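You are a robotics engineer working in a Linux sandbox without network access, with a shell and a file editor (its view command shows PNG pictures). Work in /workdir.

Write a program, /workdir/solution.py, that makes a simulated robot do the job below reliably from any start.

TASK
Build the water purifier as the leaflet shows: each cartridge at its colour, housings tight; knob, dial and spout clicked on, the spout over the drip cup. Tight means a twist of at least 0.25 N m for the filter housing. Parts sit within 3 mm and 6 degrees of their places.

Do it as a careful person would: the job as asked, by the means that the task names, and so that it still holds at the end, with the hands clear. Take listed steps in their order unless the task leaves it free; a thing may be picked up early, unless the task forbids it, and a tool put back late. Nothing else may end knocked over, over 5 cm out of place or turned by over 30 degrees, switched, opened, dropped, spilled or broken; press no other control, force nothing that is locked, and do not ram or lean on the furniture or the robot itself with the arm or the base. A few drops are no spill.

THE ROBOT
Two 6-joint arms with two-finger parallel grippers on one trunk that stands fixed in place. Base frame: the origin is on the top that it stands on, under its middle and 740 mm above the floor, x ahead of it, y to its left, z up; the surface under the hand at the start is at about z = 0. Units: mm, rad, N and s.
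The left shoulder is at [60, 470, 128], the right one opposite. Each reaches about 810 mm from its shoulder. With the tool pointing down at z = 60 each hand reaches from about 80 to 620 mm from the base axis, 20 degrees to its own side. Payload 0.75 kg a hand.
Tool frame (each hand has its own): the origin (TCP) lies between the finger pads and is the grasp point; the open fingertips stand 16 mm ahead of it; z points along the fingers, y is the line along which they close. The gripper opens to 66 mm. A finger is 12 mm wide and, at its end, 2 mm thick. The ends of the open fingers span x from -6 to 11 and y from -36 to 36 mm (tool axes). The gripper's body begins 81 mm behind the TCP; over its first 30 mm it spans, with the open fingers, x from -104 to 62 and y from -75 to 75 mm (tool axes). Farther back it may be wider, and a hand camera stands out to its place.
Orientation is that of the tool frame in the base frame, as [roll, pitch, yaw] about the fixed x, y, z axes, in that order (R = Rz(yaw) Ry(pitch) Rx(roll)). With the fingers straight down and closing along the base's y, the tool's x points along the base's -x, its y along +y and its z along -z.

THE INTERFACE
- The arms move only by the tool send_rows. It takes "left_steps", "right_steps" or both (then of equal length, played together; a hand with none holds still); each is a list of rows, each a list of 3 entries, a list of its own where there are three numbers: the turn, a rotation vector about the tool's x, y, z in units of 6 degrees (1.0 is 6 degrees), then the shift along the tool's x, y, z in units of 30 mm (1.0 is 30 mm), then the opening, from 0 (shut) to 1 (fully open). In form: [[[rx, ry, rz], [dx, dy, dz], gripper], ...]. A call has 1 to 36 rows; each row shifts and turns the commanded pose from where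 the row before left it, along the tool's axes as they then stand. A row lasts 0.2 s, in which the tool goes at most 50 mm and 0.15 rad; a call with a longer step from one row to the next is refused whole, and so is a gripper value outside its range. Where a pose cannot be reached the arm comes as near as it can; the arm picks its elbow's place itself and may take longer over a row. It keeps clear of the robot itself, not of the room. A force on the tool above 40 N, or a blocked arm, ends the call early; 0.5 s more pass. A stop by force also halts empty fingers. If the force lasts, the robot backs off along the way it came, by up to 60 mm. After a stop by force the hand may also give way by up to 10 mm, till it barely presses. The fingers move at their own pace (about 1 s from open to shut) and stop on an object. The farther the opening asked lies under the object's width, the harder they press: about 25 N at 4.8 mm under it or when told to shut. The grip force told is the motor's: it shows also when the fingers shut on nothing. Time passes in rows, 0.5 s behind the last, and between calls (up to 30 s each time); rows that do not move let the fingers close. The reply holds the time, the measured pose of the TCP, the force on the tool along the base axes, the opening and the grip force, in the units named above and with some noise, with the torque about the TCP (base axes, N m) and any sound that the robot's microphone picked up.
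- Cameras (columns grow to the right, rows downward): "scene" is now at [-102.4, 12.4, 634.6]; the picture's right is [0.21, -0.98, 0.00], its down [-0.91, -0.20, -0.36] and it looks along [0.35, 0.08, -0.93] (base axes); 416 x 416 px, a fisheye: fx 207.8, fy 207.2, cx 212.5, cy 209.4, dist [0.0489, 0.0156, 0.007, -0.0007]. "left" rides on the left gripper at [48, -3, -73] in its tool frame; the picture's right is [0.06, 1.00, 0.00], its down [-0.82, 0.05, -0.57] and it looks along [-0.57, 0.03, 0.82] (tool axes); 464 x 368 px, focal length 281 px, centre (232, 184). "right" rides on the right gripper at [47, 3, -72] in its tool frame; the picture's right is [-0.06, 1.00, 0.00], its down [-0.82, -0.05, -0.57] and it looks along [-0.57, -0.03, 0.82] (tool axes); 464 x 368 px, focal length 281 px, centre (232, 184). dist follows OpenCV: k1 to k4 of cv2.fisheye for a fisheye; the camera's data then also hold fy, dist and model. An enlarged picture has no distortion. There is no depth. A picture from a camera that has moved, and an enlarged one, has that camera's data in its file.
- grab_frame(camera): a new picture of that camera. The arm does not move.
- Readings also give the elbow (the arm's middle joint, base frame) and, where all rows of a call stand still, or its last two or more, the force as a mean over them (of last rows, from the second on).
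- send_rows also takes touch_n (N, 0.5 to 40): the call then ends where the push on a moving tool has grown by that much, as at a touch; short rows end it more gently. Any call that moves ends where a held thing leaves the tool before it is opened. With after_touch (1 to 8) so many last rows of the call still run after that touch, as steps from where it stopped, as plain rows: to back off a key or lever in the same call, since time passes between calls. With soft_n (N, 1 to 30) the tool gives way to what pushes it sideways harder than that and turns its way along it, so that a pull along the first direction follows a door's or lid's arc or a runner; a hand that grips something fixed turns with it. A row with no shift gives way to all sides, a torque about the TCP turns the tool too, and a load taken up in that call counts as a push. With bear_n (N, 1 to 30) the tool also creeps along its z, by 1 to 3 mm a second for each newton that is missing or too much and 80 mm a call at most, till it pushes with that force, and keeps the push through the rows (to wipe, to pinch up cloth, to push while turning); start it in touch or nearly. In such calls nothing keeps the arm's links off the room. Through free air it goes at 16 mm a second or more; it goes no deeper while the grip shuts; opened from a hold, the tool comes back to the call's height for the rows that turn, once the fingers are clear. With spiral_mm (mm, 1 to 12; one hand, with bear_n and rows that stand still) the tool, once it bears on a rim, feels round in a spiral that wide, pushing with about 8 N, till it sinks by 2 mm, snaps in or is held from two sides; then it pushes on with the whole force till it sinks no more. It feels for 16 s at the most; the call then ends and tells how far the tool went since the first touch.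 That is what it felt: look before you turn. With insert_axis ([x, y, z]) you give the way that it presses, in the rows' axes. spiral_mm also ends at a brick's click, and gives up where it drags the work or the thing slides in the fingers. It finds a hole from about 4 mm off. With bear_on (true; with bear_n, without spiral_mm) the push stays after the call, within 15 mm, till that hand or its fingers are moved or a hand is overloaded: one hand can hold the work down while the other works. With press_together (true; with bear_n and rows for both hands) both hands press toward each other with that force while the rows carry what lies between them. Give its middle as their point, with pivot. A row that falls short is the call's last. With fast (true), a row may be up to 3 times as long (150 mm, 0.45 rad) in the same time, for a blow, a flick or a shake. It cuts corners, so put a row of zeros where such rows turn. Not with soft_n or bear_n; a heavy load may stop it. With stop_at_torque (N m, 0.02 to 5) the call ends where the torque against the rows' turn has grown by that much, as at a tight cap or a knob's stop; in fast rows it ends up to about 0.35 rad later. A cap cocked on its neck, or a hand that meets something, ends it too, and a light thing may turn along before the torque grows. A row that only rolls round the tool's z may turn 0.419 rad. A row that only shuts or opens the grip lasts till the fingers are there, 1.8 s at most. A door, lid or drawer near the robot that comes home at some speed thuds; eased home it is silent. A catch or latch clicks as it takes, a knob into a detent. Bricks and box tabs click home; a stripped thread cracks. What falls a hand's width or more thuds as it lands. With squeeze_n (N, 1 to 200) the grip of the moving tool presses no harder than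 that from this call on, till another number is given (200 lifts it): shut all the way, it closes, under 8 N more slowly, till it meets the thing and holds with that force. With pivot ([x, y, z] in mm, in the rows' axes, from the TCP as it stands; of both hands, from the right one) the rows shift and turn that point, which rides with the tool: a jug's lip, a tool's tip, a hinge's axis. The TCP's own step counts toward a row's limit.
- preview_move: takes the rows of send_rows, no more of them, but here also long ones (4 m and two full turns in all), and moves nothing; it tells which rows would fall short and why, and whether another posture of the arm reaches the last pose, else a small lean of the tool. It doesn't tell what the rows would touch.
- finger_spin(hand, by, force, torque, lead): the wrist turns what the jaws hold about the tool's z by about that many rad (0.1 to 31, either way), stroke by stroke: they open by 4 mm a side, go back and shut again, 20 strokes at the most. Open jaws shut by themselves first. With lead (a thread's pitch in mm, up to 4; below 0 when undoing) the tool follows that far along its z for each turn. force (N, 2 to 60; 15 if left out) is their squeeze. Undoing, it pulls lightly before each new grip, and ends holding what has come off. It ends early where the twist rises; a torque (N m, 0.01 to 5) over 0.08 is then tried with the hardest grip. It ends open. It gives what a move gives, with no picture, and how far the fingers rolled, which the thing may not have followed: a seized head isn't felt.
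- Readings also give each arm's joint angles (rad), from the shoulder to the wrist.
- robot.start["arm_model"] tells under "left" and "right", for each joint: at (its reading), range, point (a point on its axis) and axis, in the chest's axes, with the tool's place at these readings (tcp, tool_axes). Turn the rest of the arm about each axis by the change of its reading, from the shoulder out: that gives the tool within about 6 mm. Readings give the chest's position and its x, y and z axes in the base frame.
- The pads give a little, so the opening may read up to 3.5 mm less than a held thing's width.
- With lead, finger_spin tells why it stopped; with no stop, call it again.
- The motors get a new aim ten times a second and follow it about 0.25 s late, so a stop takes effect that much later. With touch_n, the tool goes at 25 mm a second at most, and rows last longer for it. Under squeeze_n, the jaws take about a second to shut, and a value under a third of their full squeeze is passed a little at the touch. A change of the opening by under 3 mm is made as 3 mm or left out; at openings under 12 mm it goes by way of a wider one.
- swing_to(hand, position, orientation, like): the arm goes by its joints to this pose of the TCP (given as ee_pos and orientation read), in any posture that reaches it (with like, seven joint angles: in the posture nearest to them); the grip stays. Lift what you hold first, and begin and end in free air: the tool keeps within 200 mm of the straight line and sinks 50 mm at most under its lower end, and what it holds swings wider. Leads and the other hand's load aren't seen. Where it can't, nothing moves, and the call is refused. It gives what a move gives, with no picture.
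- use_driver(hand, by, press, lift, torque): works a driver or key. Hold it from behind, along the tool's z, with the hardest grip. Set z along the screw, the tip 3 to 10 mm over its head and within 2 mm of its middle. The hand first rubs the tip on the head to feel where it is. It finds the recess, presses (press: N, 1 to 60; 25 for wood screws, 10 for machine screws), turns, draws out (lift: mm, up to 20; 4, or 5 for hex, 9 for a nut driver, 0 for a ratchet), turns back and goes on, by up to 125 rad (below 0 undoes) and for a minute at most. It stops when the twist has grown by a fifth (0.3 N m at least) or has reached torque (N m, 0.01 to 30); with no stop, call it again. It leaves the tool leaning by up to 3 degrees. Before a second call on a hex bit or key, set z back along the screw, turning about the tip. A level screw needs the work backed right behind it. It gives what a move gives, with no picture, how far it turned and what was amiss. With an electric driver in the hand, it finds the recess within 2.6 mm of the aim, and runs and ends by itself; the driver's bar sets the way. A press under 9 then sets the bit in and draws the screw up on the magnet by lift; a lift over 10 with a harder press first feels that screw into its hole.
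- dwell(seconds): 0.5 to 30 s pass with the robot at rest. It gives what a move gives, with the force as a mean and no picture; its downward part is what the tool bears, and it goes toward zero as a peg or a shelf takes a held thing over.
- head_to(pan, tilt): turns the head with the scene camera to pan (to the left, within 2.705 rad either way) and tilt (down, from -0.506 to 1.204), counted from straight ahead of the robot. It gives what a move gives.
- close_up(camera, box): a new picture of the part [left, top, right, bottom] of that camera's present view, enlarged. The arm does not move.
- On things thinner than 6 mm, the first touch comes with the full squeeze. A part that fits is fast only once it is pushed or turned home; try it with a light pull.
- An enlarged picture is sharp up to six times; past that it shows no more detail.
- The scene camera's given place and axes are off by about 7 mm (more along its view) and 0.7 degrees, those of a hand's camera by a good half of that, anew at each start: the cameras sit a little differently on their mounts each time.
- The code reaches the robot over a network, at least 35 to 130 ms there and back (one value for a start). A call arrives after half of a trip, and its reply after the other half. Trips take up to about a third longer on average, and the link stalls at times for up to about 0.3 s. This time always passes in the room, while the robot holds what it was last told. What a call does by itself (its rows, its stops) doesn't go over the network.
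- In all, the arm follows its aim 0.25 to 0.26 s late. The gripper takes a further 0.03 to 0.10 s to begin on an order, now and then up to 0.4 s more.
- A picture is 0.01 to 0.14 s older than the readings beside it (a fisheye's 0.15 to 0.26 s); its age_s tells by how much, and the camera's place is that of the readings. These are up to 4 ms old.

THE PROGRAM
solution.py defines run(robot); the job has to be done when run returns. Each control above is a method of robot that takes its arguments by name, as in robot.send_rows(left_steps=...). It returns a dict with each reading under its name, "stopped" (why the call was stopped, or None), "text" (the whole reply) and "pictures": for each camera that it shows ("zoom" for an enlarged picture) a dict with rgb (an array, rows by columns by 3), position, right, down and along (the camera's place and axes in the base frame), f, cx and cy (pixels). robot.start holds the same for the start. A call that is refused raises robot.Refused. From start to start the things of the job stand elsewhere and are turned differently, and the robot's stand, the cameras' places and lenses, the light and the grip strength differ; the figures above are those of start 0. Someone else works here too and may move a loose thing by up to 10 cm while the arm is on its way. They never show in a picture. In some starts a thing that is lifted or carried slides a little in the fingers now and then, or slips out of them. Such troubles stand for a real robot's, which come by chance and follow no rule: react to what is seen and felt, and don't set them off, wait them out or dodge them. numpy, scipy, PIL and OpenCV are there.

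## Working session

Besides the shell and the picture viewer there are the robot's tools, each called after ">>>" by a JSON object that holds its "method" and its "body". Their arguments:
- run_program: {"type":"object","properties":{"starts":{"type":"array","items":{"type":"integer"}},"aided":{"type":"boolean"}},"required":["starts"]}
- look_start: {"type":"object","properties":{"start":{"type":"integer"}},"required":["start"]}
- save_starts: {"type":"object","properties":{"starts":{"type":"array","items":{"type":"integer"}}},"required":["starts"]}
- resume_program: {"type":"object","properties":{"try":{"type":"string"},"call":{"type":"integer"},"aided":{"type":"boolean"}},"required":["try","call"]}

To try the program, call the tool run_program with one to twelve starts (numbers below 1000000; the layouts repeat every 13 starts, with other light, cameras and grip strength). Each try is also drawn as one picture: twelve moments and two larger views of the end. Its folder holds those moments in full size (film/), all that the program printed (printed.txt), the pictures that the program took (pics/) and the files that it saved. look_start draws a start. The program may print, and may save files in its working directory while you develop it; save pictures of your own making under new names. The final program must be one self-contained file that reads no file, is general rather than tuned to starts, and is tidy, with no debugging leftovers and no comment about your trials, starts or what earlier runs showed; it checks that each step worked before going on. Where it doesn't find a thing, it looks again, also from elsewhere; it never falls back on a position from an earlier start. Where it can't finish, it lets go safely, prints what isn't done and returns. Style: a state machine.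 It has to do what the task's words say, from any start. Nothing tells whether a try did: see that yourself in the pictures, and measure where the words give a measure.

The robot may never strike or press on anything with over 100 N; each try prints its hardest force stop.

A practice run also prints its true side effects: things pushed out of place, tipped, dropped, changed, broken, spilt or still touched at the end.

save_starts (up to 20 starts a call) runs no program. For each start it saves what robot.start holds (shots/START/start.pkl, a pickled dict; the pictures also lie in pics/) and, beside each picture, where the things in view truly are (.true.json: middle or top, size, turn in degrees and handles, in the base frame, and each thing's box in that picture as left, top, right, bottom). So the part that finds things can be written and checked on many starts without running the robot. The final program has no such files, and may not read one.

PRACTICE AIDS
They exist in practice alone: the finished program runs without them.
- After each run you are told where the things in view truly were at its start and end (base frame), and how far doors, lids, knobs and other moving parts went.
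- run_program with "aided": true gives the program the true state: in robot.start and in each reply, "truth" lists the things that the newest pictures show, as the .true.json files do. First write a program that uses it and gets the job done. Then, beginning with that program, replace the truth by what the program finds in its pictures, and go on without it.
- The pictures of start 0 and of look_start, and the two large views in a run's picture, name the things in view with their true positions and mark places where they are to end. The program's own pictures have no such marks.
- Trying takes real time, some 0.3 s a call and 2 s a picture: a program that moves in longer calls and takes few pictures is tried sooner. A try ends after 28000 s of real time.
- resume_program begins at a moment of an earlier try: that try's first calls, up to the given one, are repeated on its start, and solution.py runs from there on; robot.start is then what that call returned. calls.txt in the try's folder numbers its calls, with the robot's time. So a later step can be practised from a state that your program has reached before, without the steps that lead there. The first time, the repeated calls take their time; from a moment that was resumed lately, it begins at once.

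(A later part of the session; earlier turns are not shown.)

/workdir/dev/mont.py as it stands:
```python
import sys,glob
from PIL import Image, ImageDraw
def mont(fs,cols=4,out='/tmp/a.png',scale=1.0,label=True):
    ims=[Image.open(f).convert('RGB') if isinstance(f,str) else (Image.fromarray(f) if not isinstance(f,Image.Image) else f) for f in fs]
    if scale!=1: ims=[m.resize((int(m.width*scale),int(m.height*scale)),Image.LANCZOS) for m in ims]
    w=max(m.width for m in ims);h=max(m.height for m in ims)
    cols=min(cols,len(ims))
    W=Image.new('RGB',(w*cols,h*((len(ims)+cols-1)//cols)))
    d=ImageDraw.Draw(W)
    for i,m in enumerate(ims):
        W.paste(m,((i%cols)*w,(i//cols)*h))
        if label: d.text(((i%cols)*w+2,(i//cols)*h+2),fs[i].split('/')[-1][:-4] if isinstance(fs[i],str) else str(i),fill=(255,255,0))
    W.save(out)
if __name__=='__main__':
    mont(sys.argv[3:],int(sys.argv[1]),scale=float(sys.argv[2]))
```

```bash
cd /workdir/runs; f() { grep -v 'search\|^left\|^right\|^--\|^head\|seek\|no hand\|^base \[\|^misses' 039_start$1/log.txt | cut -c1-175 | head -$2; echo; }; f 40 24; f 42 22;  f 47 22
```

```text
PLAN sealing ring 1 left merit 1.03 (array([410., -80.]), np.float64(0.0)) leans 16 16 from [398.9  172.91  14.  ] truth [-0.1 -0.2 -0.5  0.   0. ]
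sight sealing ring 1 found 0.96/0.96 vis 0.69 [ 0.1  -0.15 -0.03 -0.44 -0.85 -0.32] truth [-0.5 -1.1 -0.8  0.2  0. ]
grasp err 0.8 opening 4.5 force 30.9 shift [0.35 0.63 0.33]
grip 0.98/0.98 vis 0.55 [-0.79 -0.96  0.12 -0.24 -0.67  0.48] opening 4.5 truth [-0.1 -2.1 -0.5  1.5  1. ] before [ 0.1 -1.4 -0.4  0.4  1. ]
grip 1.00/1.00 vis 0.55 [ 0.1   0.62 -0.49  0.32 -0.35  0.29] opening 4.5 truth [-2.1 -1.4 -0.8  0.9  1. ] before [-1.7 -1.8 -0.4  0.3  1. ]
down to -2 [ 1.22  0.3  -0.59] [9.6, -14.6, 1.1]
sight sealing ring 1 found 0.96/0.96 vis 0.88 [ 0.19 -0.26 -0.    1.1   0.41 -0.57] truth [-1.9 -0.9 -1.1  0.3  0. ]
TRUTH sealing ring 1  base [243.0, -9.0, 28.0] 87.0
PLAN sealing ring 1 right merit 1.25 seat leans 0 0 from [411.1  -79.59  -0.57] truth [-1.9 -0.9 -1.1  0.3  0. ]
sight sealing ring 1 found 0.97/0.97 vis 0.84 [-0.03  0.21  0.01  0.55 -2.17 -1.17] truth [-1.4 -3.  -2.2  0.2  0. ]
grasp err 0.3 opening 5.0 force 31.1 shift [-0.28  0.13  0.01]
grip 1.00/1.00 vis 0.50 [ 0.21  0.38 -0.17 -0.18 -0.28 -0.52] opening 5.0 truth [-1.9 -2.7 -1.3  0.7  0. ] before [-2.3 -2.7 -1.9  0.3  0. ]
base found 0.94 vis 0.11 [-0.02 -0.    0.01 -1.04  0.87  0.26] sd [0.21 0.11 0.3 ]
grip 0.96/0.96 vis 0.50 [-0.28 -0.2   0.13  0.17  0.74  0.03] opening 5.0 truth [-2.3  0.4 -0.3  0.4  0. ] before [-1.6  0.3 -0.2  0.   0. ]
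hook 0.7110048038560738 [-0.46  0.65 13.57] [2.3, -3.5, 4.5] side [-0.88  0.47  0.  ]
eased [-0.36  0.74 13.57] [0.3, 1.8, 0.9]
sight sealing ring 1 found 0.71/0.71 vis 0.62 [21.99  1.76 -0.81 -0.46 -1.09 12.62] truth [-2.4 -1.2 12.2 22.   0. ]
TROUBLE inspect the sealing ring 1 does not sit right
TRUTH sealing ring 1 [-115.   34.] z[26.0, 31.0] tilt 0 yaw -200 base [243.0, -9.0, 28.0] 87.0
BENCH off [('sealing ring 1', array([-2.4, -1.2, 12.2, 22. ,  0. ]))]
PLAN sealing ring 1 right merit 0.20 seat leans 10 16 from [ 209.04 -121.4    38.88] truth [-2.4 -1.2 12.2 22.   0. ]
sight sealing ring 1 found 0.79/0.79 vis 0.21 [  0.33   0.67   0.51   0.81  -0.46 -12.65] truth [-1.6 -1.7 -0.5 22.4  0. ]
   ! 127 stopped in row 10 (right hand): the force on the tool changed by as much as was asked; the commanded pose now lies on the row's line, as far along as the tool got []
TROUBLE grasp the right arm was stopped: stopped in row 10 (right hand): the force on the tool changed by as much as was asked; the commanded pose now lies on the row's line, 

PLAN sealing ring 1 left merit 0.44 seat leans 8 8 from [380.64 439.44  13.97] truth [-2.7 -1.3 -0.5  0.1  0. ]
sight sealing ring 1 found 0.91/0.91 vis 0.86 [-0.04  0.02 -0.    1.37  2.58  1.32] truth [-1.3  1.3  0.8  0.1  0. ]
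grasp err 1.0 opening 5.1 force 29.2 shift [ 1.06  0.84 -0.13]
grip 0.93/0.93 vis 0.56 [ 0.15 -1.5   1.13  1.73  0.87  0.03] opening 5.1 truth [-0.7  1.9  1.4  2.3  2. ] before [1.5 1.1 1.  0.7 2. ]
base found 0.85 vis 0.20 [ 0.17  0.01  0.22 -0.62  0.89 -0.39] sd [0.14 0.12 0.25]
grip 0.88/0.88 vis 0.56 [-0.15 -0.02  0.    0.03 -0.21 -0.16] opening 5.1 truth [-0.1  1.  -1.2  0.2  0. ] before [-0.   1.2 -1.3  0.2  0. ]
hook 0.3893447640381733 [ 0.52  0.38 11.77] [-0.5, -5.4, -0.5] side [0.01 1.   0.  ]
eased [ 0.52  0.29 11.77] [-0.8, -0.6, -0.3]
sight sealing ring 1 found 1.00/1.00 vis 0.39 [-0.21 -1.47 -0.03 -0.08 -0.65 -1.29] truth [-0.7  1.5 -2.2  1.5  0. ]
TRUTH sealing ring 1 [-115.   34.] z[26.0, 31.0] tilt 0 yaw -107 base [274.0, 54.0, 28.0] 13.0
PLAN sealing ring 2 left merit 1.24 seat leans 0 0 from [380.54 260.74  13.98] truth [-1.1 -0.  -0.5  0.   0. ]
sight sealing ring 2 found 0.91/0.91 vis 0.90 [-0.03 -0.12 -0.    0.72  1.68  0.4 ] truth [-0.4  1.7 -0.1  0.2  0. ]
grasp err 0.7 opening 5.1 force 28.5 shift [-0.94  0.33 -1.3 ]
grip 0.98/0.98 vis 0.55 [-1.47 -1.65 -0.35  0.45 -0.22 -1.42] opening 5.1 truth [-0.9  2.5  1.1  2.5  3. ] before [-0.3  2.3 -1.   0.3  3. ]
base found 0.79 vis 0.23 [ 0.01 -0.01  0.06  0.11  0.87 -0.64] sd [0.09 0.11 0.13]
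grip 0.98/0.98 vis 0.55 [ 1.9   0.04  0.02  0.08 -0.47  0.22] opening 5.1 truth [-0.3  1.5 -1.1  2.   2. ] before [ 0.1  1.6 -0.   0.1  2. ]
hook 1.0375445007366417 [-0.73 -0.83 14.05] [3.0, 1.6, 5.4] side [-0.88 -0.48  0.  ]
eased [-0.63 -0.93 14.25] [-1.2, 2.6, -1.3]
sight sealing ring 2 found 0.77/0.77 vis 0.21 [ 6.69 -6.89 -0.78 -1.29 -0.56  2.56] truth [-1.5  1.2  1.4  9.6  0. ]
TROUBLE inspect the sealing ring 2 does not sit right
TRUTH sealing ring 2 [-31.  34.] z[26.0, 31.0] tilt 0 yaw -123 ; [-115.   34.] z[26.0, 31.0] tilt 0 yaw -107 base [274.0, 54.0, 28.0] 13.0

PLAN sealing ring 1 left merit 1.32 seat leans 0 0 from [258.03 349.17  13.98] truth [-1.5 -0.8 -0.5  0.1  0. ]
sight sealing ring 1 found 0.92/0.92 vis 0.94 [ 0.11  0.17  0.   -1.86 -0.56 -0.18] truth [-3.3 -1.4 -0.7  0.2  0. ]
grasp err 0.5 opening 4.6 force 30.0 shift [0.02 0.3  0.15]
grip 0.97/0.97 vis 0.57 [0.34 0.57 0.17 0.17 0.65 0.19] opening 4.6 truth [-3.3 -2.  -0.5  0.5  0. ] before [-3.4 -2.7 -0.5  0.2  0. ]
base found 0.88 vis 0.12 [ 0.01 -0.06  0.03 -0.47 -0.1  -0.26] sd [0.09 0.08 0.21]
grip 0.99/0.99 vis 0.57 [-0.07 -0.23 -0.27 -0.3   0.16 -0.19] opening 4.4 truth [-0.5 -0.5 -1.5  0.4  1. ] before [-0.8 -0.3 -1.7  0.2  1. ]
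hook 0.7313170472072692 [ 1.05 -0.4  12.95] [3.7, -12.3, 3.5] side [0.88 0.48 0.  ]
eased [ 0.85 -0.55 16.38] [-6.0, 7.6, -1.6]
sight sealing ring 1 found 0.96/0.96 vis 0.24 [ 1.4   0.61  0.05 -0.45  0.42 -0.64] truth [-0.3  0.3 -1.4  1.5  0. ]
TRUTH sealing ring 1 [-114.   35.] z[26.0, 31.0] tilt 0 yaw 85 base [265.0, 42.0, 28.0] -179.0
PLAN sealing ring 2 left merit 1.37 seat leans 0 0 from [214.69 428.41  13.97] truth [-1.9 -1.2 -0.5  0.1  0. ]
sight sealing ring 2 found 0.93/0.93 vis 0.95 [-0.06  0.22 -0.   -2.1  -0.89  0.28] truth [-4.  -2.  -0.2  0.2  0. ]
grasp err 0.4 opening 4.8 force 29.8 shift [ 0.39 -0.26  0.25]
grip 0.99/0.99 vis 0.56 [-0.03  0.21 -0.57  0.57 -0.85  0.09] opening 4.6 truth [-3.6 -1.9  0.4  0.1  0. ] before [-2.5 -1.5  0.5  0.2  0. ]
base found 0.85 vis 0.19 [-0.01 -0.01  0.06 -0.33 -0.3   0.28] sd [0.07 0.05 0.14]
grip 0.95/0.95 vis 0.55 [-0.04  0.28  0.32 -0.32  0.16  0.17] opening 4.8 truth [-0.7 -0.8 -0.1  0.2  0. ] before [-1.  -0.5  0.1  0.1  0. ]
hook 0.392619372402269 [-0.31 -0.25 13.  ] [3.7, 4.5, -0.7] side [-0.88 -0.48  0.  ]
eased [ 0.57  0.25 13.31] [-1.4, 2.7, -1.8]
sight sealing ring 2 found 0.71/0.71 vis 0.22 [  6.22 -11.47  -1.4   -1.37   0.2    2.33] truth [-1.6 -0.8  2.1 13.   0. ]
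TROUBLE inspect the sealing ring 2 does not sit right
TRUTH sealing ring 2 [-114.   35.] z[26.0, 31.0] tilt 0 yaw 85 ; [-30.  35.] z[26.0, 31.0] tilt 0 yaw 81 base [265.0, 42.0, 28.0] -179.0
```

```bash
cd /workdir; F=$(for k in 40 42 47; do grep -B3 'does not sit' runs/039_start$k/log.txt | grep '^--' | head -1 | awk -v k=$k '{printf "runs/039_start%s/v%04d_sight.jpg ",k,$2+2}'; done); for k in 40 42 47; do grep -B2 'does not sit' runs/039_start$k/log.txt | grep seek; done; echo $F; python3 dev/mont.py 3 1 $F
```

```text
   seek 0.67 0.66 0.70 0.71 0.70 0.67 0.68 0.66 0.66 0.67
   seek 0.66 0.58 0.65 0.72 0.57 0.50 0.73 0.62 0.77 0.47
   seek 0.61 0.45 0.67 0.71 0.68 0.67 0.54 0.62 0.62 0.65
runs/039_start40/v0109_sight.jpg runs/039_start42/v0111_sight.jpg runs/039_start47/v0112_sight.jpg
```

View /tmp/a.png

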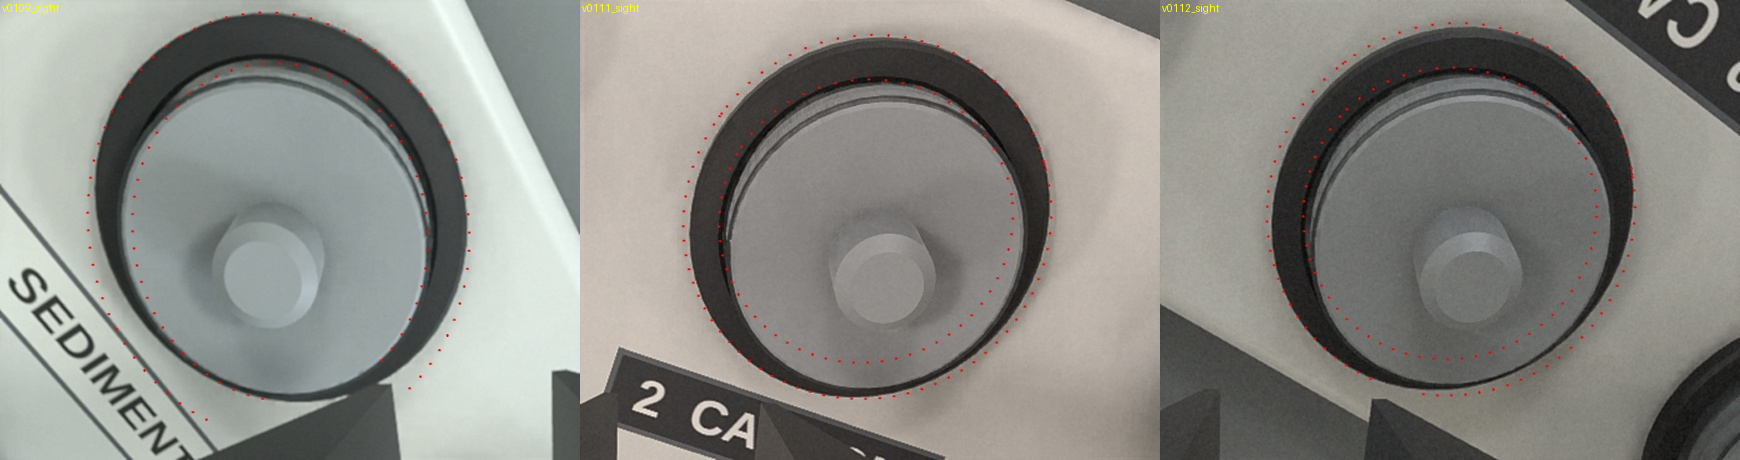

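```bash
cd /workdir; wc -l dev/src/*.py
```

```text
   156 dev/src/10_geometry.py
   361 dev/src/20_shapes.py
   224 dev/src/30_vision.py
   326 dev/src/40_arm.py
   157 dev/src/50_planning.py
   183 dev/src/55_bench.py
   173 dev/src/60_survey.py
   163 dev/src/65_scan.py
   591 dev/src/80_job.py
  2334 total
```

```bash
cd /workdir; cat dev/src/80_job.py | head -480
```

```text
# ----------------------------------------------------------------- the job

MOST_TRIES = 10
THREAD = 2 * np.pi * BOWL.drop / PITCH  # how far a housing turns till it meets its ring
TWIST = 0.55  # N m at the wrist, which leaves the housing's share well over what is asked
HEAD_POSES = ((0.0, 1.0), (0.35, 0.85), (-0.35, 1.15))
# The hands' views of the base for the calibration: lean, roll, distance and place along the base.
CALIBRATION_VIEWS = ((0.2, 0, 260, 0), (0.1, 1.3, 210, -50), (0.1, -1.3, 210, 50), (-0.55, 2.6, 220, 0),
                     (-0.55, -2.6, 220, 0), (0.45, 0, 240, 0), (-0.2, 0, 260, 0))


class Job:
    """The state machine. Each state is a method that returns the next state."""

    def __init__(self, robot):
        self.rig = Rig(robot)
        self.head = HeadCamera(self.rig)
        self.calibration = self.bench = None
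        self.part = self.move = self.stroke = None
        self.grip = None  # the held part's pose in the tool's frame
        self.bias = np.eye(4)  # from where the base is to where the working hand finds it
        self.false_starts = 0

    @property
    def arm(self):
        return self.move.arm

    @property
    def kind(self):
        return self.part.kind

    @property
    def goal(self):
        return self.bias @ self.move.goal

    @property
    def entry(self):
        return self.bench.entry(self.part, self.move.goal)

    # moving about

    def other(self, arm):
        return self.rig.arms[arm is self.rig.arms[0]]

    def obstacles(self, arm):
        solids = self.other(arm).solids()
        if self.grip is None:
            return solids + (self.bench.solids() if self.bench else [])
        if arm is not self.arm:
            solids += [solid.placed(self.arm.pose @ self.grip) for solid in self.kind.shape.solids]
        return solids + self.bench.solids(self.part)

    def go(self, arm, pose):
        """Takes a hand, with what it holds, to a pose through free air."""
        if not arm.aim_known:
            arm.rest()
        points = hand_points(arm.opening)
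        if self.grip is not None and arm is self.arm:
            points = np.vstack([points, carry(self.grip, surface_points(self.kind.shape))])
        arm.travel(plan_path(arm, arm.solve(pose)[0], points, self.obstacles(arm)))

    def park(self, but=None):
        """Takes the hands out of each other's way and out of the head camera's view."""
        for arm in self.rig.arms:
            rest = pose_of(tool_axes(0, 0), arm.told_shoulder + (230, -30 * arm.sign, 170))
            if arm is not but and np.linalg.norm(step_between(arm.pose, rest)[3:]) > 40:
                self.go(arm, rest)

    def viewpoints(self, arm, target, axes, distances):
        """Of the tool poses that point the camera at a target, those that the arm can take with room to spare."""
        ahead = carry(arm.mount, unit(np.array([0, -0.2, 1])) * distances[:, None])
        poses = pose_of(axes, target - (axes @ ahead[..., None])[..., 0])
        poses = poses[arm.solve(poses)[1] > 0.05]
        return poses[arm_clearance(arm, arm.solve(poses)[0], hand_points(FULL_OPENING), self.obstacles(arm), 60) > 55]

    def aim_camera(self, arm, target, lean, roll, distance):
        """Points a hand's camera at a target, about as asked. Returns whether the arm can do that."""
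        bearing = np.arctan2(*(target - arm.shoulder)[1::-1])
        rolled, farther, pitch = grid((1, 0.8), (0, 50, -30), 0.15 * np.arange(5)).T
        axes = turn(2, bearing) @ turn(1, -pitch) @ tool_axes(roll * rolled, lean)
        poses = self.viewpoints(arm, target, axes, distance + farther)
        if len(poses):
            self.go(arm, poses[0])
        return len(poses) > 0

    def tool_for(self, goal):
        """The tool's pose that has the held part at a goal."""
        if not self.kind.shape.round:
            return goal @ inverse(self.grip)
        axes = self.move.put[:3, :3]
        axes = swing(axes @ self.grip[:3, 2], goal[:3, 2]) @ axes
        return pose_of(axes, goal[:3, 3] - axes @ self.grip[:3, 3])

    def over_goal(self, height):
        return shifted(self.tool_for(self.goal), UP * height)

    def centre(self, height):
        """Brings the held part's foot to so far over its goal, and well onto the goal's axis."""
        self.arm.glide(self.over_goal(height), 30, touch_n=20)
        error = self.arm.settle(self.over_goal(height), 0.6, self.grip[:3, 3], upright=0.25)
        say('centred %.1f' % error, self.held_miss())  #dev

    def descend(self, height):
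        """Lowers the held part till its foot is so far over its goal. Returns how much is left of the way."""
        for _ in range(2):
            self.arm.follow(self.arm.line(self.over_goal(height), 22), free=False, touch_n=20)
            self.check_hold()
            say('down to %.0f' % height, self.held_miss(), self.arm.reads('contact_force'))  #dev
            if self.held_miss()[2] - height < 1.5 or self.arm.reads("contact_force")[2] > 8:
                break
        return self.held_miss()[2] - height

    def along_stroke(self, angles, turned):
        """Joints at angles of the screwing stroke, for a housing that has been turned on so far."""
        steps = np.asarray(angles) / SPIN_STEP
        before = np.clip(steps.astype(int), 0, len(self.stroke) - 2)
        sunk = -UP * np.minimum(np.broadcast_to(turned, steps.shape), THREAD)[:, None] * PITCH / (2 * np.pi)
        a, b = (self.arm.solve(shifted(self.stroke[before + i], sunk))[0] for i in (0, 1))
        return a + (b - a) * (steps - before)[:, None]

    # looking and feeling

    def holds(self):
        return -4 < self.arm.opening - self.kind.width < 2.5

    def check_hold(self):
        if not self.holds():
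            raise Trouble(f"the {self.part.name} is not in the fingers")

    def clicked(self):
        return [sound for sound in self.rig.sounds if sound in ("snap", "pop")][-1:] == ["snap"]

    def held_miss(self):
        """How far the held part's foot is from its goal."""
        return (self.arm.pose @ self.grip)[:3, 3] - self.goal[:3, 3]

    def lay_out(self, view):
        """Starts the picture of the table afresh."""
        self.bench = Bench(self.rig.arms, self.calibration.base)
        scan = Scan(view, self.bench)
        scan.find_base()
        self.bench.fixtures += scan.find_leaflet()
        scan.find_loose_things()

    def close_look(self, pose):
        return self.arm.close_look(carry(pose, self.kind.shape.centre), self.kind.shape.size)

    def side_look(self):
        """The free hand's picture of the held part, as nearly along the fingers' line as it can be had."""
        arm, shape, held = self.other(self.arm), self.kind.shape, self.arm.pose @ self.grip
        target, marks = carry(held, shape.centre * 0.8), carry(held, surface_points(shape)[::3])
        bearings, leans, distances = grid(np.arange(0, 360, 12) * DEG, (0.2, 0.45, 0.7, 0.95), (240, 310, 400, 520)).T
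        poses = self.viewpoints(arm, target, tool_axes(bearings, leans), distances)
        if not len(poses):
            return []
        blockers = self.bench.solids(self.part) + self.arm.solids()

        def merit(pose):
            eye = carry(pose, arm.mount[:3, 3])
            hidden = np.any([solid.hides(marks, eye, 2.0) for solid in blockers], 0)
            across = abs(unit(eye - target) @ self.arm.pose[:3, 1])
            return (1 - np.average(hidden, weights=np.exp(-marks[:, 2] / 60))) * (0.3 + across) - np.linalg.norm(
                eye - target) / 1500

        self.go(arm, max(poses, key=merit))
        views = arm.close_look(target, 1.2 * shape.size)
        self.park(but=self.arm)
        for view in views:
            for points in self.arm.outline():
                view.cover(points, view.f / 70)
        base = self.bias @ self.bench.base
        seen = self.fit_base(views[0], base, [0.003, 0.003, 0.005, 2, 2, 1])
        if seen is not None:
            views[-1].pose = base @ inverse(seen) @ views[-1].pose
        return views[-1:]

    def fit_base(self, view, base, spread):
        """The pose of the base in a picture of the part's seat, or None."""
        seat = pose_of(place=self.part.seat[:3, 3])
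        blockers = [solid for part in self.bench.parts if part.home for solid in part.solids]
        blockers += [solid.placed(self.arm.pose @ self.grip) for solid in self.kind.shape.blinds]
        fit = fit_shape([view], About(BASE, seat[:3, 3]), base @ seat, spread, 3.5, blockers)
        say('base found %.2f vis %.2f' % (fit.found, fit.visible), step_between(base @ seat, fit.pose) / [DEG, DEG, DEG, 1, 1, 1], 'sd', np.sqrt(np.diag(np.linalg.inv(fit.information + np.diag([1e5, 1e5, 4e4, .7, .7, 2]))))[3:]); show('base', view, [(About(BASE, seat[:3, 3]), fit.pose)])  #dev
        return fit.pose @ inverse(seat) if fit.found > 0.4 and fit.visible > 0.02 else None

    def sight(self, pose, doubt, heights, tilt):
        """Fits the part within so many mm of a pose, near one of the heights over it, and tilted by about so much."""
        shape, views = self.kind.shape, self.close_look(pose)
        turns = [0.0] if shape.round and abs(pose[2, 2]) > 0.9 else span(0.15, 0.03 + tilt / 3)
        tilts, shifts = span(2 * tilt, 0.07), span(doubt, 1.5 + 5 * tilt)
        about = pose_of(place=carry(pose, shape.centre))
        guesses = nudged(about, grid(tilts, tilts, turns, shifts, shifts, heights)) @ inverse(about) @ pose
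        spread = [tilt, tilt, 0.03, 4, 4, 2 if len(heights) > 1 else 0.5]
        fit = seek_shape(views, shape, guesses, spread, self.bench.solids(self.part))
        say('sight', self.part.name, 'found %.2f/%.2f vis %.2f' % (fit.found, fit.outline, fit.visible), step_between(pose, fit.pose) / [DEG, DEG, DEG, 1, 1, 1], 'truth', versus(self, fit.pose)); show('sight', views[-1], [(shape, fit.pose)])  #dev
        return fit

    def measure_grip(self):
        """Finds how the part sits in the fingers. Returns whether it has slid far."""
        tool, pinch = self.arm.pose, pose_of(place=carry(inverse(self.grip), PINCH))
        views = (self.side_look() if self.kind.long else []) + self.close_look(tool @ self.grip)
        shape = About(self.kind.shape, pinch[:3, 3])
        slides = span(min(self.kind.shape.height / 2 + 4, 24), 1.5)
        guesses = tool @ nudged(self.grip @ pinch, grid([0], span(0.4, 0.04), [0], slides, [0], slides))
        sway = 0.05 if self.kind.wall else 0.015
        fit = seek_shape(views, shape, guesses, [sway, 0.04, sway, 2, 0.7, 2], self.bench.solids(self.part),
                         tool[:3, :3], [tool @ self.grip @ pinch])
        slide = step_between(self.grip @ pinch, inverse(tool) @ fit.pose)
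        say('grip %.2f/%.2f vis %.2f' % (fit.found, fit.outline, fit.visible), slide / [DEG, DEG, DEG, 1, 1, 1], 'opening', self.arm.opening, 'truth', versus(self, fit.pose @ inverse(pinch)), 'before', versus(self, tool @ self.grip)); show('grip', views[-1], [(shape, fit.pose)]); self.kind.long and show('side', views[0], [(shape, fit.pose)])  #dev
        if fit.outline < 0.45:
            return False
        self.grip = inverse(tool) @ fit.pose @ inverse(pinch)
        return np.linalg.norm(slide[:3]) > 0.15 or np.linalg.norm(slide[3:]) > 7

    def measure_goal(self):
        """Finds the base by the hand that holds the part over it, or else checks it by the head."""
        base = self.bench.base
        seen = self.fit_base(self.arm.look(), base, [0.003, 0.003, 0.005, 1.2, 1.2, 0.7])
        if seen is not None:
            self.bias = seen @ inverse(base)
            return
        Scan(self.head.look(), self.bench).find_base()
        if self.bench.base is not base:
            self.move.goal = self.bench.base @ inverse(base) @ self.move.goal
            raise Trouble("the base has been shifted")

    # states: getting ready

    def orient(self):
        """Finds the base and what stands around it."""
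        self.park()
        self.head.turn_to(*HEAD_POSES[self.false_starts % len(HEAD_POSES)])
        view = self.head.look()
        fit = find_base(view)
        say('base', fit.pose[:3, 3], heading(fit.pose) / DEG, fit.found, fit.visible)  #dev
        if fit.found < 0.5:
            raise Trouble("the base is not to be seen")
        self.calibration = Calibration(self.rig.arms, self.head, view, fit)
        self.lay_out(view)
        return self.calibrate

    def calibrate(self):
        """Lets each hand look at its fingers, and at the base from several sides."""
        calibration = self.calibration
        for arm in self.rig.arms:
            fingers_seen, seen = calibration.see_fingers(arm), 0
            calibration.solve()
            for lean, roll, distance, along in CALIBRATION_VIEWS:
                if self.aim_camera(arm, carry(calibration.base, (along, 0, DECK)), lean, roll, distance):
                    fingers_seen = fingers_seen or calibration.see_fingers(arm)
                    seen += calibration.see_base(arm, (0.16, 0.08, 0.05)[min(seen, 2)])
                    say(arm.side, fingers_seen, seen, arm.offsets * 100, step_between(arm.told_mount, arm.mount) * [100, 100, 100, 1, 1, 1], calibration.base[:2, 3], heading(calibration.base) / DEG)  #dev
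            self.park()
            if seen < 4 - bool(self.false_starts) or not fingers_seen:
                raise Trouble(f"the {arm.side} hand has not seen enough to be calibrated")
        say('misses', np.linalg.norm(calibration.misses(calibration.state)[39:].reshape(-1, 6), axis=1))  #dev
        self.lay_out(self.head.look())
        if self.bench.base is not calibration.base:
            raise Trouble("the base has been shifted during the calibration")
        return self.choose

    # states: fetching a part

    def choose(self):
        """Goes on to the leaflet's next step."""
        self.part = next((part for part in self.bench.parts if not part.done), None)
        if self.part is None:
            return self.finish
        return self.seize if self.part.home else self.survey

    def survey(self):
        """Looks over the table, where things may have been moved."""
        self.park()
        scan = Scan(self.head.look(), self.bench)
        scan.find_base()
        scan.find_loose_things()
        show_bench(scan)  #dev
        return self.plan if self.bench.supply(self.part) else self.search

    def search(self):
        """Looks for a missing part with the hands' cameras."""
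        self.part.tumbled = True
        for arm in self.rig.arms:
            for x, y in ((280, 80), (480, 100), (450, 340), (260, 300), (330, 520), (120, 220)):
                if self.aim_camera(arm, np.array([x, y * arm.sign, 0]), -0.35, 0.0, 340):
                    Scan(arm.look(), self.bench).find_part(self.part)
                    if self.part.pose is not None:
                        return self.plan
            self.park()
        raise Trouble(f"the {self.part.name} is not to be seen")

    def plan(self):
        self.move = self.bench.plan(self.part)
        say('PLAN', self.part.name, self.arm.side, 'merit %.2f' % self.move.merit, 'seat' if self.move.final else (self.move.goal[:2, 3], heading(self.move.goal) / DEG), 'leans %.0f %.0f' % (angle_between(self.move.take[:3, 2], -UP) / DEG, angle_between(self.move.put[:3, 2], -UP) / DEG), 'from', self.part.pose[:3, 3], 'truth', versus(self, self.part.pose))  #dev
        return self.approach

    def approach(self):
        self.park(but=self.arm)
        self.arm.set_jaw(spread_for(self.kind))
        self.go(self.arm, backed(self.move.take))
        return self.locate

    def locate(self):
        """Looks at the part from close by."""
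        part = self.part
        flat = min(abs(part.pose[2, 2]), 1 - abs(part.pose[2, 2])) < 0.001 or not part.tumbled
        if self.kind is SWAN_NECK and self.bench.entry(part, part.pose):
            fit = self.sight(part.pose, 9, [0], 0.006)
        else:
            fit = self.sight(part.pose, 12, span(6, 2), (0.006 if part.pose[2, 2] > 0.999 else 0.02) if flat else 0.11)
        if fit.outline < 0.5:
            part.pose, part.tumbled = None, True
            raise Trouble(f"the {part.name} is not where it was")
        step = step_between(part.pose, fit.pose)
        self.move.take, part.pose, part.tumbled = fit.pose @ inverse(part.pose) @ self.move.take, fit.pose, False
        if np.linalg.norm(step[3:]) > 14 or np.linalg.norm(step[:3]) > 0.12:
            return self.plan
        return self.grasp

    def grasp(self):
        arm, take = self.arm, self.move.take
        arm.glide(backed(take, 38))
        arm.settle(backed(take, 38), 2.5)
        arm.glide(take, 25, touch_n=25)
        error = arm.settle(take, 1.0)
        miss = step_between(np.eye(4), inverse(arm.pose) @ take) * (0, 1, 0, 1, 0, 1)
        self.grip = nudged(np.eye(4), miss) @ inverse(take) @ self.part.pose
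        arm.set_jaw(0)
        say('grasp err %.1f' % error, 'opening', arm.opening, 'force', arm.reads('finger_force'), 'shift', step_between(self.part.pose, arm.pose @ self.grip)[3:])  #dev
        self.check_hold()
        return self.lift

    def lift(self):
        entry, held = self.bench.entry(self.part, self.part.pose), self.arm.pose @ self.grip
        if entry and self.kind is SWAN_NECK:  # leaning as it rests, it would wedge
            held = pose_of(swing(held[:3, 2], UP) @ held[:3, :3], held[:3, 3] + UP)
            self.arm.glide(held @ inverse(self.grip), 15)
        self.arm.glide(shifted(held @ inverse(self.grip), UP * max(entry + HOVER, LIFT)), 40)
        self.check_hold()
        if not self.kind.long:
            self.measure_grip()
        return self.bring

    # states: putting it on

    def bring(self):
        """Carries the part over its goal, or over a free spot if the grip will not do for the goal."""
        if not self.bench.adapt(self.move, self.part, self.grip):
            self.move = self.bench.plan_rest(self.part, self.arm, self.grip)
        self.bias = np.eye(4)
        spare = min(self.kind.shape.height / 4, 25)  # a tall part may hang lower than it did
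        overs = np.array([self.over_goal(max(self.entry + HOVER, LIFT) + spare * share) for share in (1, 0.5, 0)])
        self.go(self.arm, overs[np.argmax(np.r_[self.arm.solve(overs[:2])[1] > 0, True])])
        return self.align

    def align(self):
        self.check_hold()
        if self.entry:
            self.measure_goal()
        if self.measure_grip():
            raise Trouble(f"the {self.part.name} has slid in the fingers")
        if not self.entry:
            return self.set_down
        return self.hook_ring if self.kind is SEAL else self.insert

    def set_down(self):
        self.arm.glide(self.over_goal(8), 40, touch_n=25)
        self.descend(-1.5)
        return self.release

    def hook_ring(self):
        """Dips the ring's free side over the head, draws it against the head and lowers the held side."""
        arm, tool = self.arm, self.tool_for(self.goal)
        side = unit((carry(tool, PINCH) - self.goal[:3, 3]) * (1, 1, 0))

        def at(height, beyond, tilt=HOOK_TILT):
            tilted = tool @ self.grip @ hooked(inverse(self.grip), tilt)
            return shifted(tilted, UP * (SEAL.entry + height) - side * beyond)

        arm.glide(at(10, 3), 30)
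        arm.settle(at(10, 3), 1.0, self.grip[:3, 3], upright=0.4)
        dip = arm.solve(at(0.5, 3))[0]
        corners = [arm.joints, dip, dip, arm.pushing(at(0.5, 0), 2.5 * side),
                   arm.pushing(at(-3, 0, HOOK_TILT / 3), 2.5 * side - 2 * UP)]
        arm.follow(np.concatenate([np.linspace(a, b, 6)[1:] for a, b in zip(corners, corners[1:])]), free=False)
        overshoot = self.held_miss() @ side
        say('hook', overshoot, self.held_miss(), arm.reads('contact_force'), 'side', side)  #dev
        arm.follow([arm.joints] * 2, free=False)
        say('eased', self.held_miss(), arm.reads('contact_force'))  #dev
        self.check_hold()
        if overshoot > 4:
            raise Trouble(f"the {self.part.name} has not caught on its head")
        return self.release

    def insert(self):
        """Lowers the part onto its place, and feels for the way where it stands on something."""
        kind, self.rig.sounds = self.kind, []
        lowest = (4 if self.move.final else 1) if kind.clicks else kind.drop - 1.5
        self.centre(self.entry + 4)
        for height in sorted({max(self.entry - 7, lowest), lowest}, reverse=True):
            if self.held_miss()[2] > height + 30:
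                self.centre(height + 9)
            if self.descend(height) > 3.5:
                stopped = self.arm.press(8, 0.6, spiral_mm=6)
                say('spiral', stopped, self.held_miss(), self.arm.reads('contact_force'))  #dev
                self.check_hold()
                if self.held_miss()[2] - height > 4.5:
                    raise Trouble(f"the {self.part.name} does not go on")
                self.bias = shifted(self.bias, self.held_miss() * (1, 1, 0))
        return self.click if kind.clicks and self.move.final and not self.clicked() else self.release

    def click(self):
        for force in (25, 30, 30):
            stopped = self.arm.press(force)
            say('press', force, stopped, self.held_miss(), self.arm.reads('contact_force'), self.rig.sounds)  #dev
            if self.clicked():
                return self.release
            if self.held_miss()[2] < -25:
                break
        raise Trouble(f"the {self.part.name} has not clicked on")

    def release(self):
        self.arm.set_jaw(spread_for(self.kind, letting_go=True))
        self.part.pose, self.grip = self.arm.pose @ self.grip, None
        self.arm.glide(backed(self.arm.pose), 60)
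        return self.inspect

    def inspect(self):
        """Looks whether the part has stayed where it was put. A housing is proved by screwing it on."""
        part, final = self.part, self.move.final
        if not (final and self.kind is BOWL):
            if self.kind is SWAN_NECK:
                fit = self.sight(self.goal if final else self.goal @ SPOUT_LOOSE, 3, [0], 0.006)
            else:
                heights = np.arange(-4, min(self.entry, 16) + 5, 2)
                fit = self.sight(self.goal, 6, heights, 0.11 if self.kind.wall else 0.02)
            part.pose, miss = fit.pose, step_between(self.goal, fit.pose)
            if fit.outline < 0.4 and not (final and self.kind.clicks):
                part.pose, part.tumbled = None, True
                raise Trouble(f"the {part.name} has not stayed where it was put")
            if not final:
                return self.survey
            if self.kind.clicks:
                amiss = not self.clicked() or self.kind is SWAN_NECK and abs(miss[2]) > 6 * DEG
            else:
                amiss = np.linalg.norm(miss[3:]) > 4 or np.linalg.norm(miss[:2]) > 5 * DEG
            if amiss:
                raise Trouble(f"the {part.name} does not sit right")
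        part.pose = shifted(self.bench.base @ part.seat, UP * BOWL.drop * (self.kind is BOWL))
        part.home, part.done, part.turned = True, self.kind is not BOWL, 0.0
        return self.choose

    # states: screwing a housing tight

    def seize(self):
        """Brings a hand round the top of a housing that stands on its thread."""
        arm, self.stroke = self.bench.plan_stroke(self.part)
        self.move = Move(arm, self.stroke[0], self.stroke[-1], 0.0)
        first = arm.forward(self.along_stroke([0.0], self.part.turned)[0])
        say('stroke', arm.side, len(self.stroke), first[:3, 3], angle_between(first[:3, 2], -UP) / DEG)  #dev
        self.park(but=arm)
        arm.set_jaw(FULL_OPENING)
        self.go(arm, self.over_housing(first))
        arm.settle(self.over_housing(first), 2)
        arm.glide(first, 25, touch_n=25)
        arm.settle(first, 1.5)
        return self.screw

    def over_housing(self, tool):
        return shifted(tool, UP * (self.part.pose[2, 3] + HOUSING.height + 32 - tool[2, 3]))

    def screw(self):
        """One stroke of the wrist; slowly where the end of the thread is near."""
        arm, part = self.arm, self.part
        arm.set_jaw(0)
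        if arm.opening < FILTER.width + 5:
            part.home, part.pose, part.tumbled = False, None, True
        self.check_hold()
        sweep, pace = (len(self.stroke) - 1) * SPIN_STEP, 0.03
        if part.turned < THREAD - 1.9:
```

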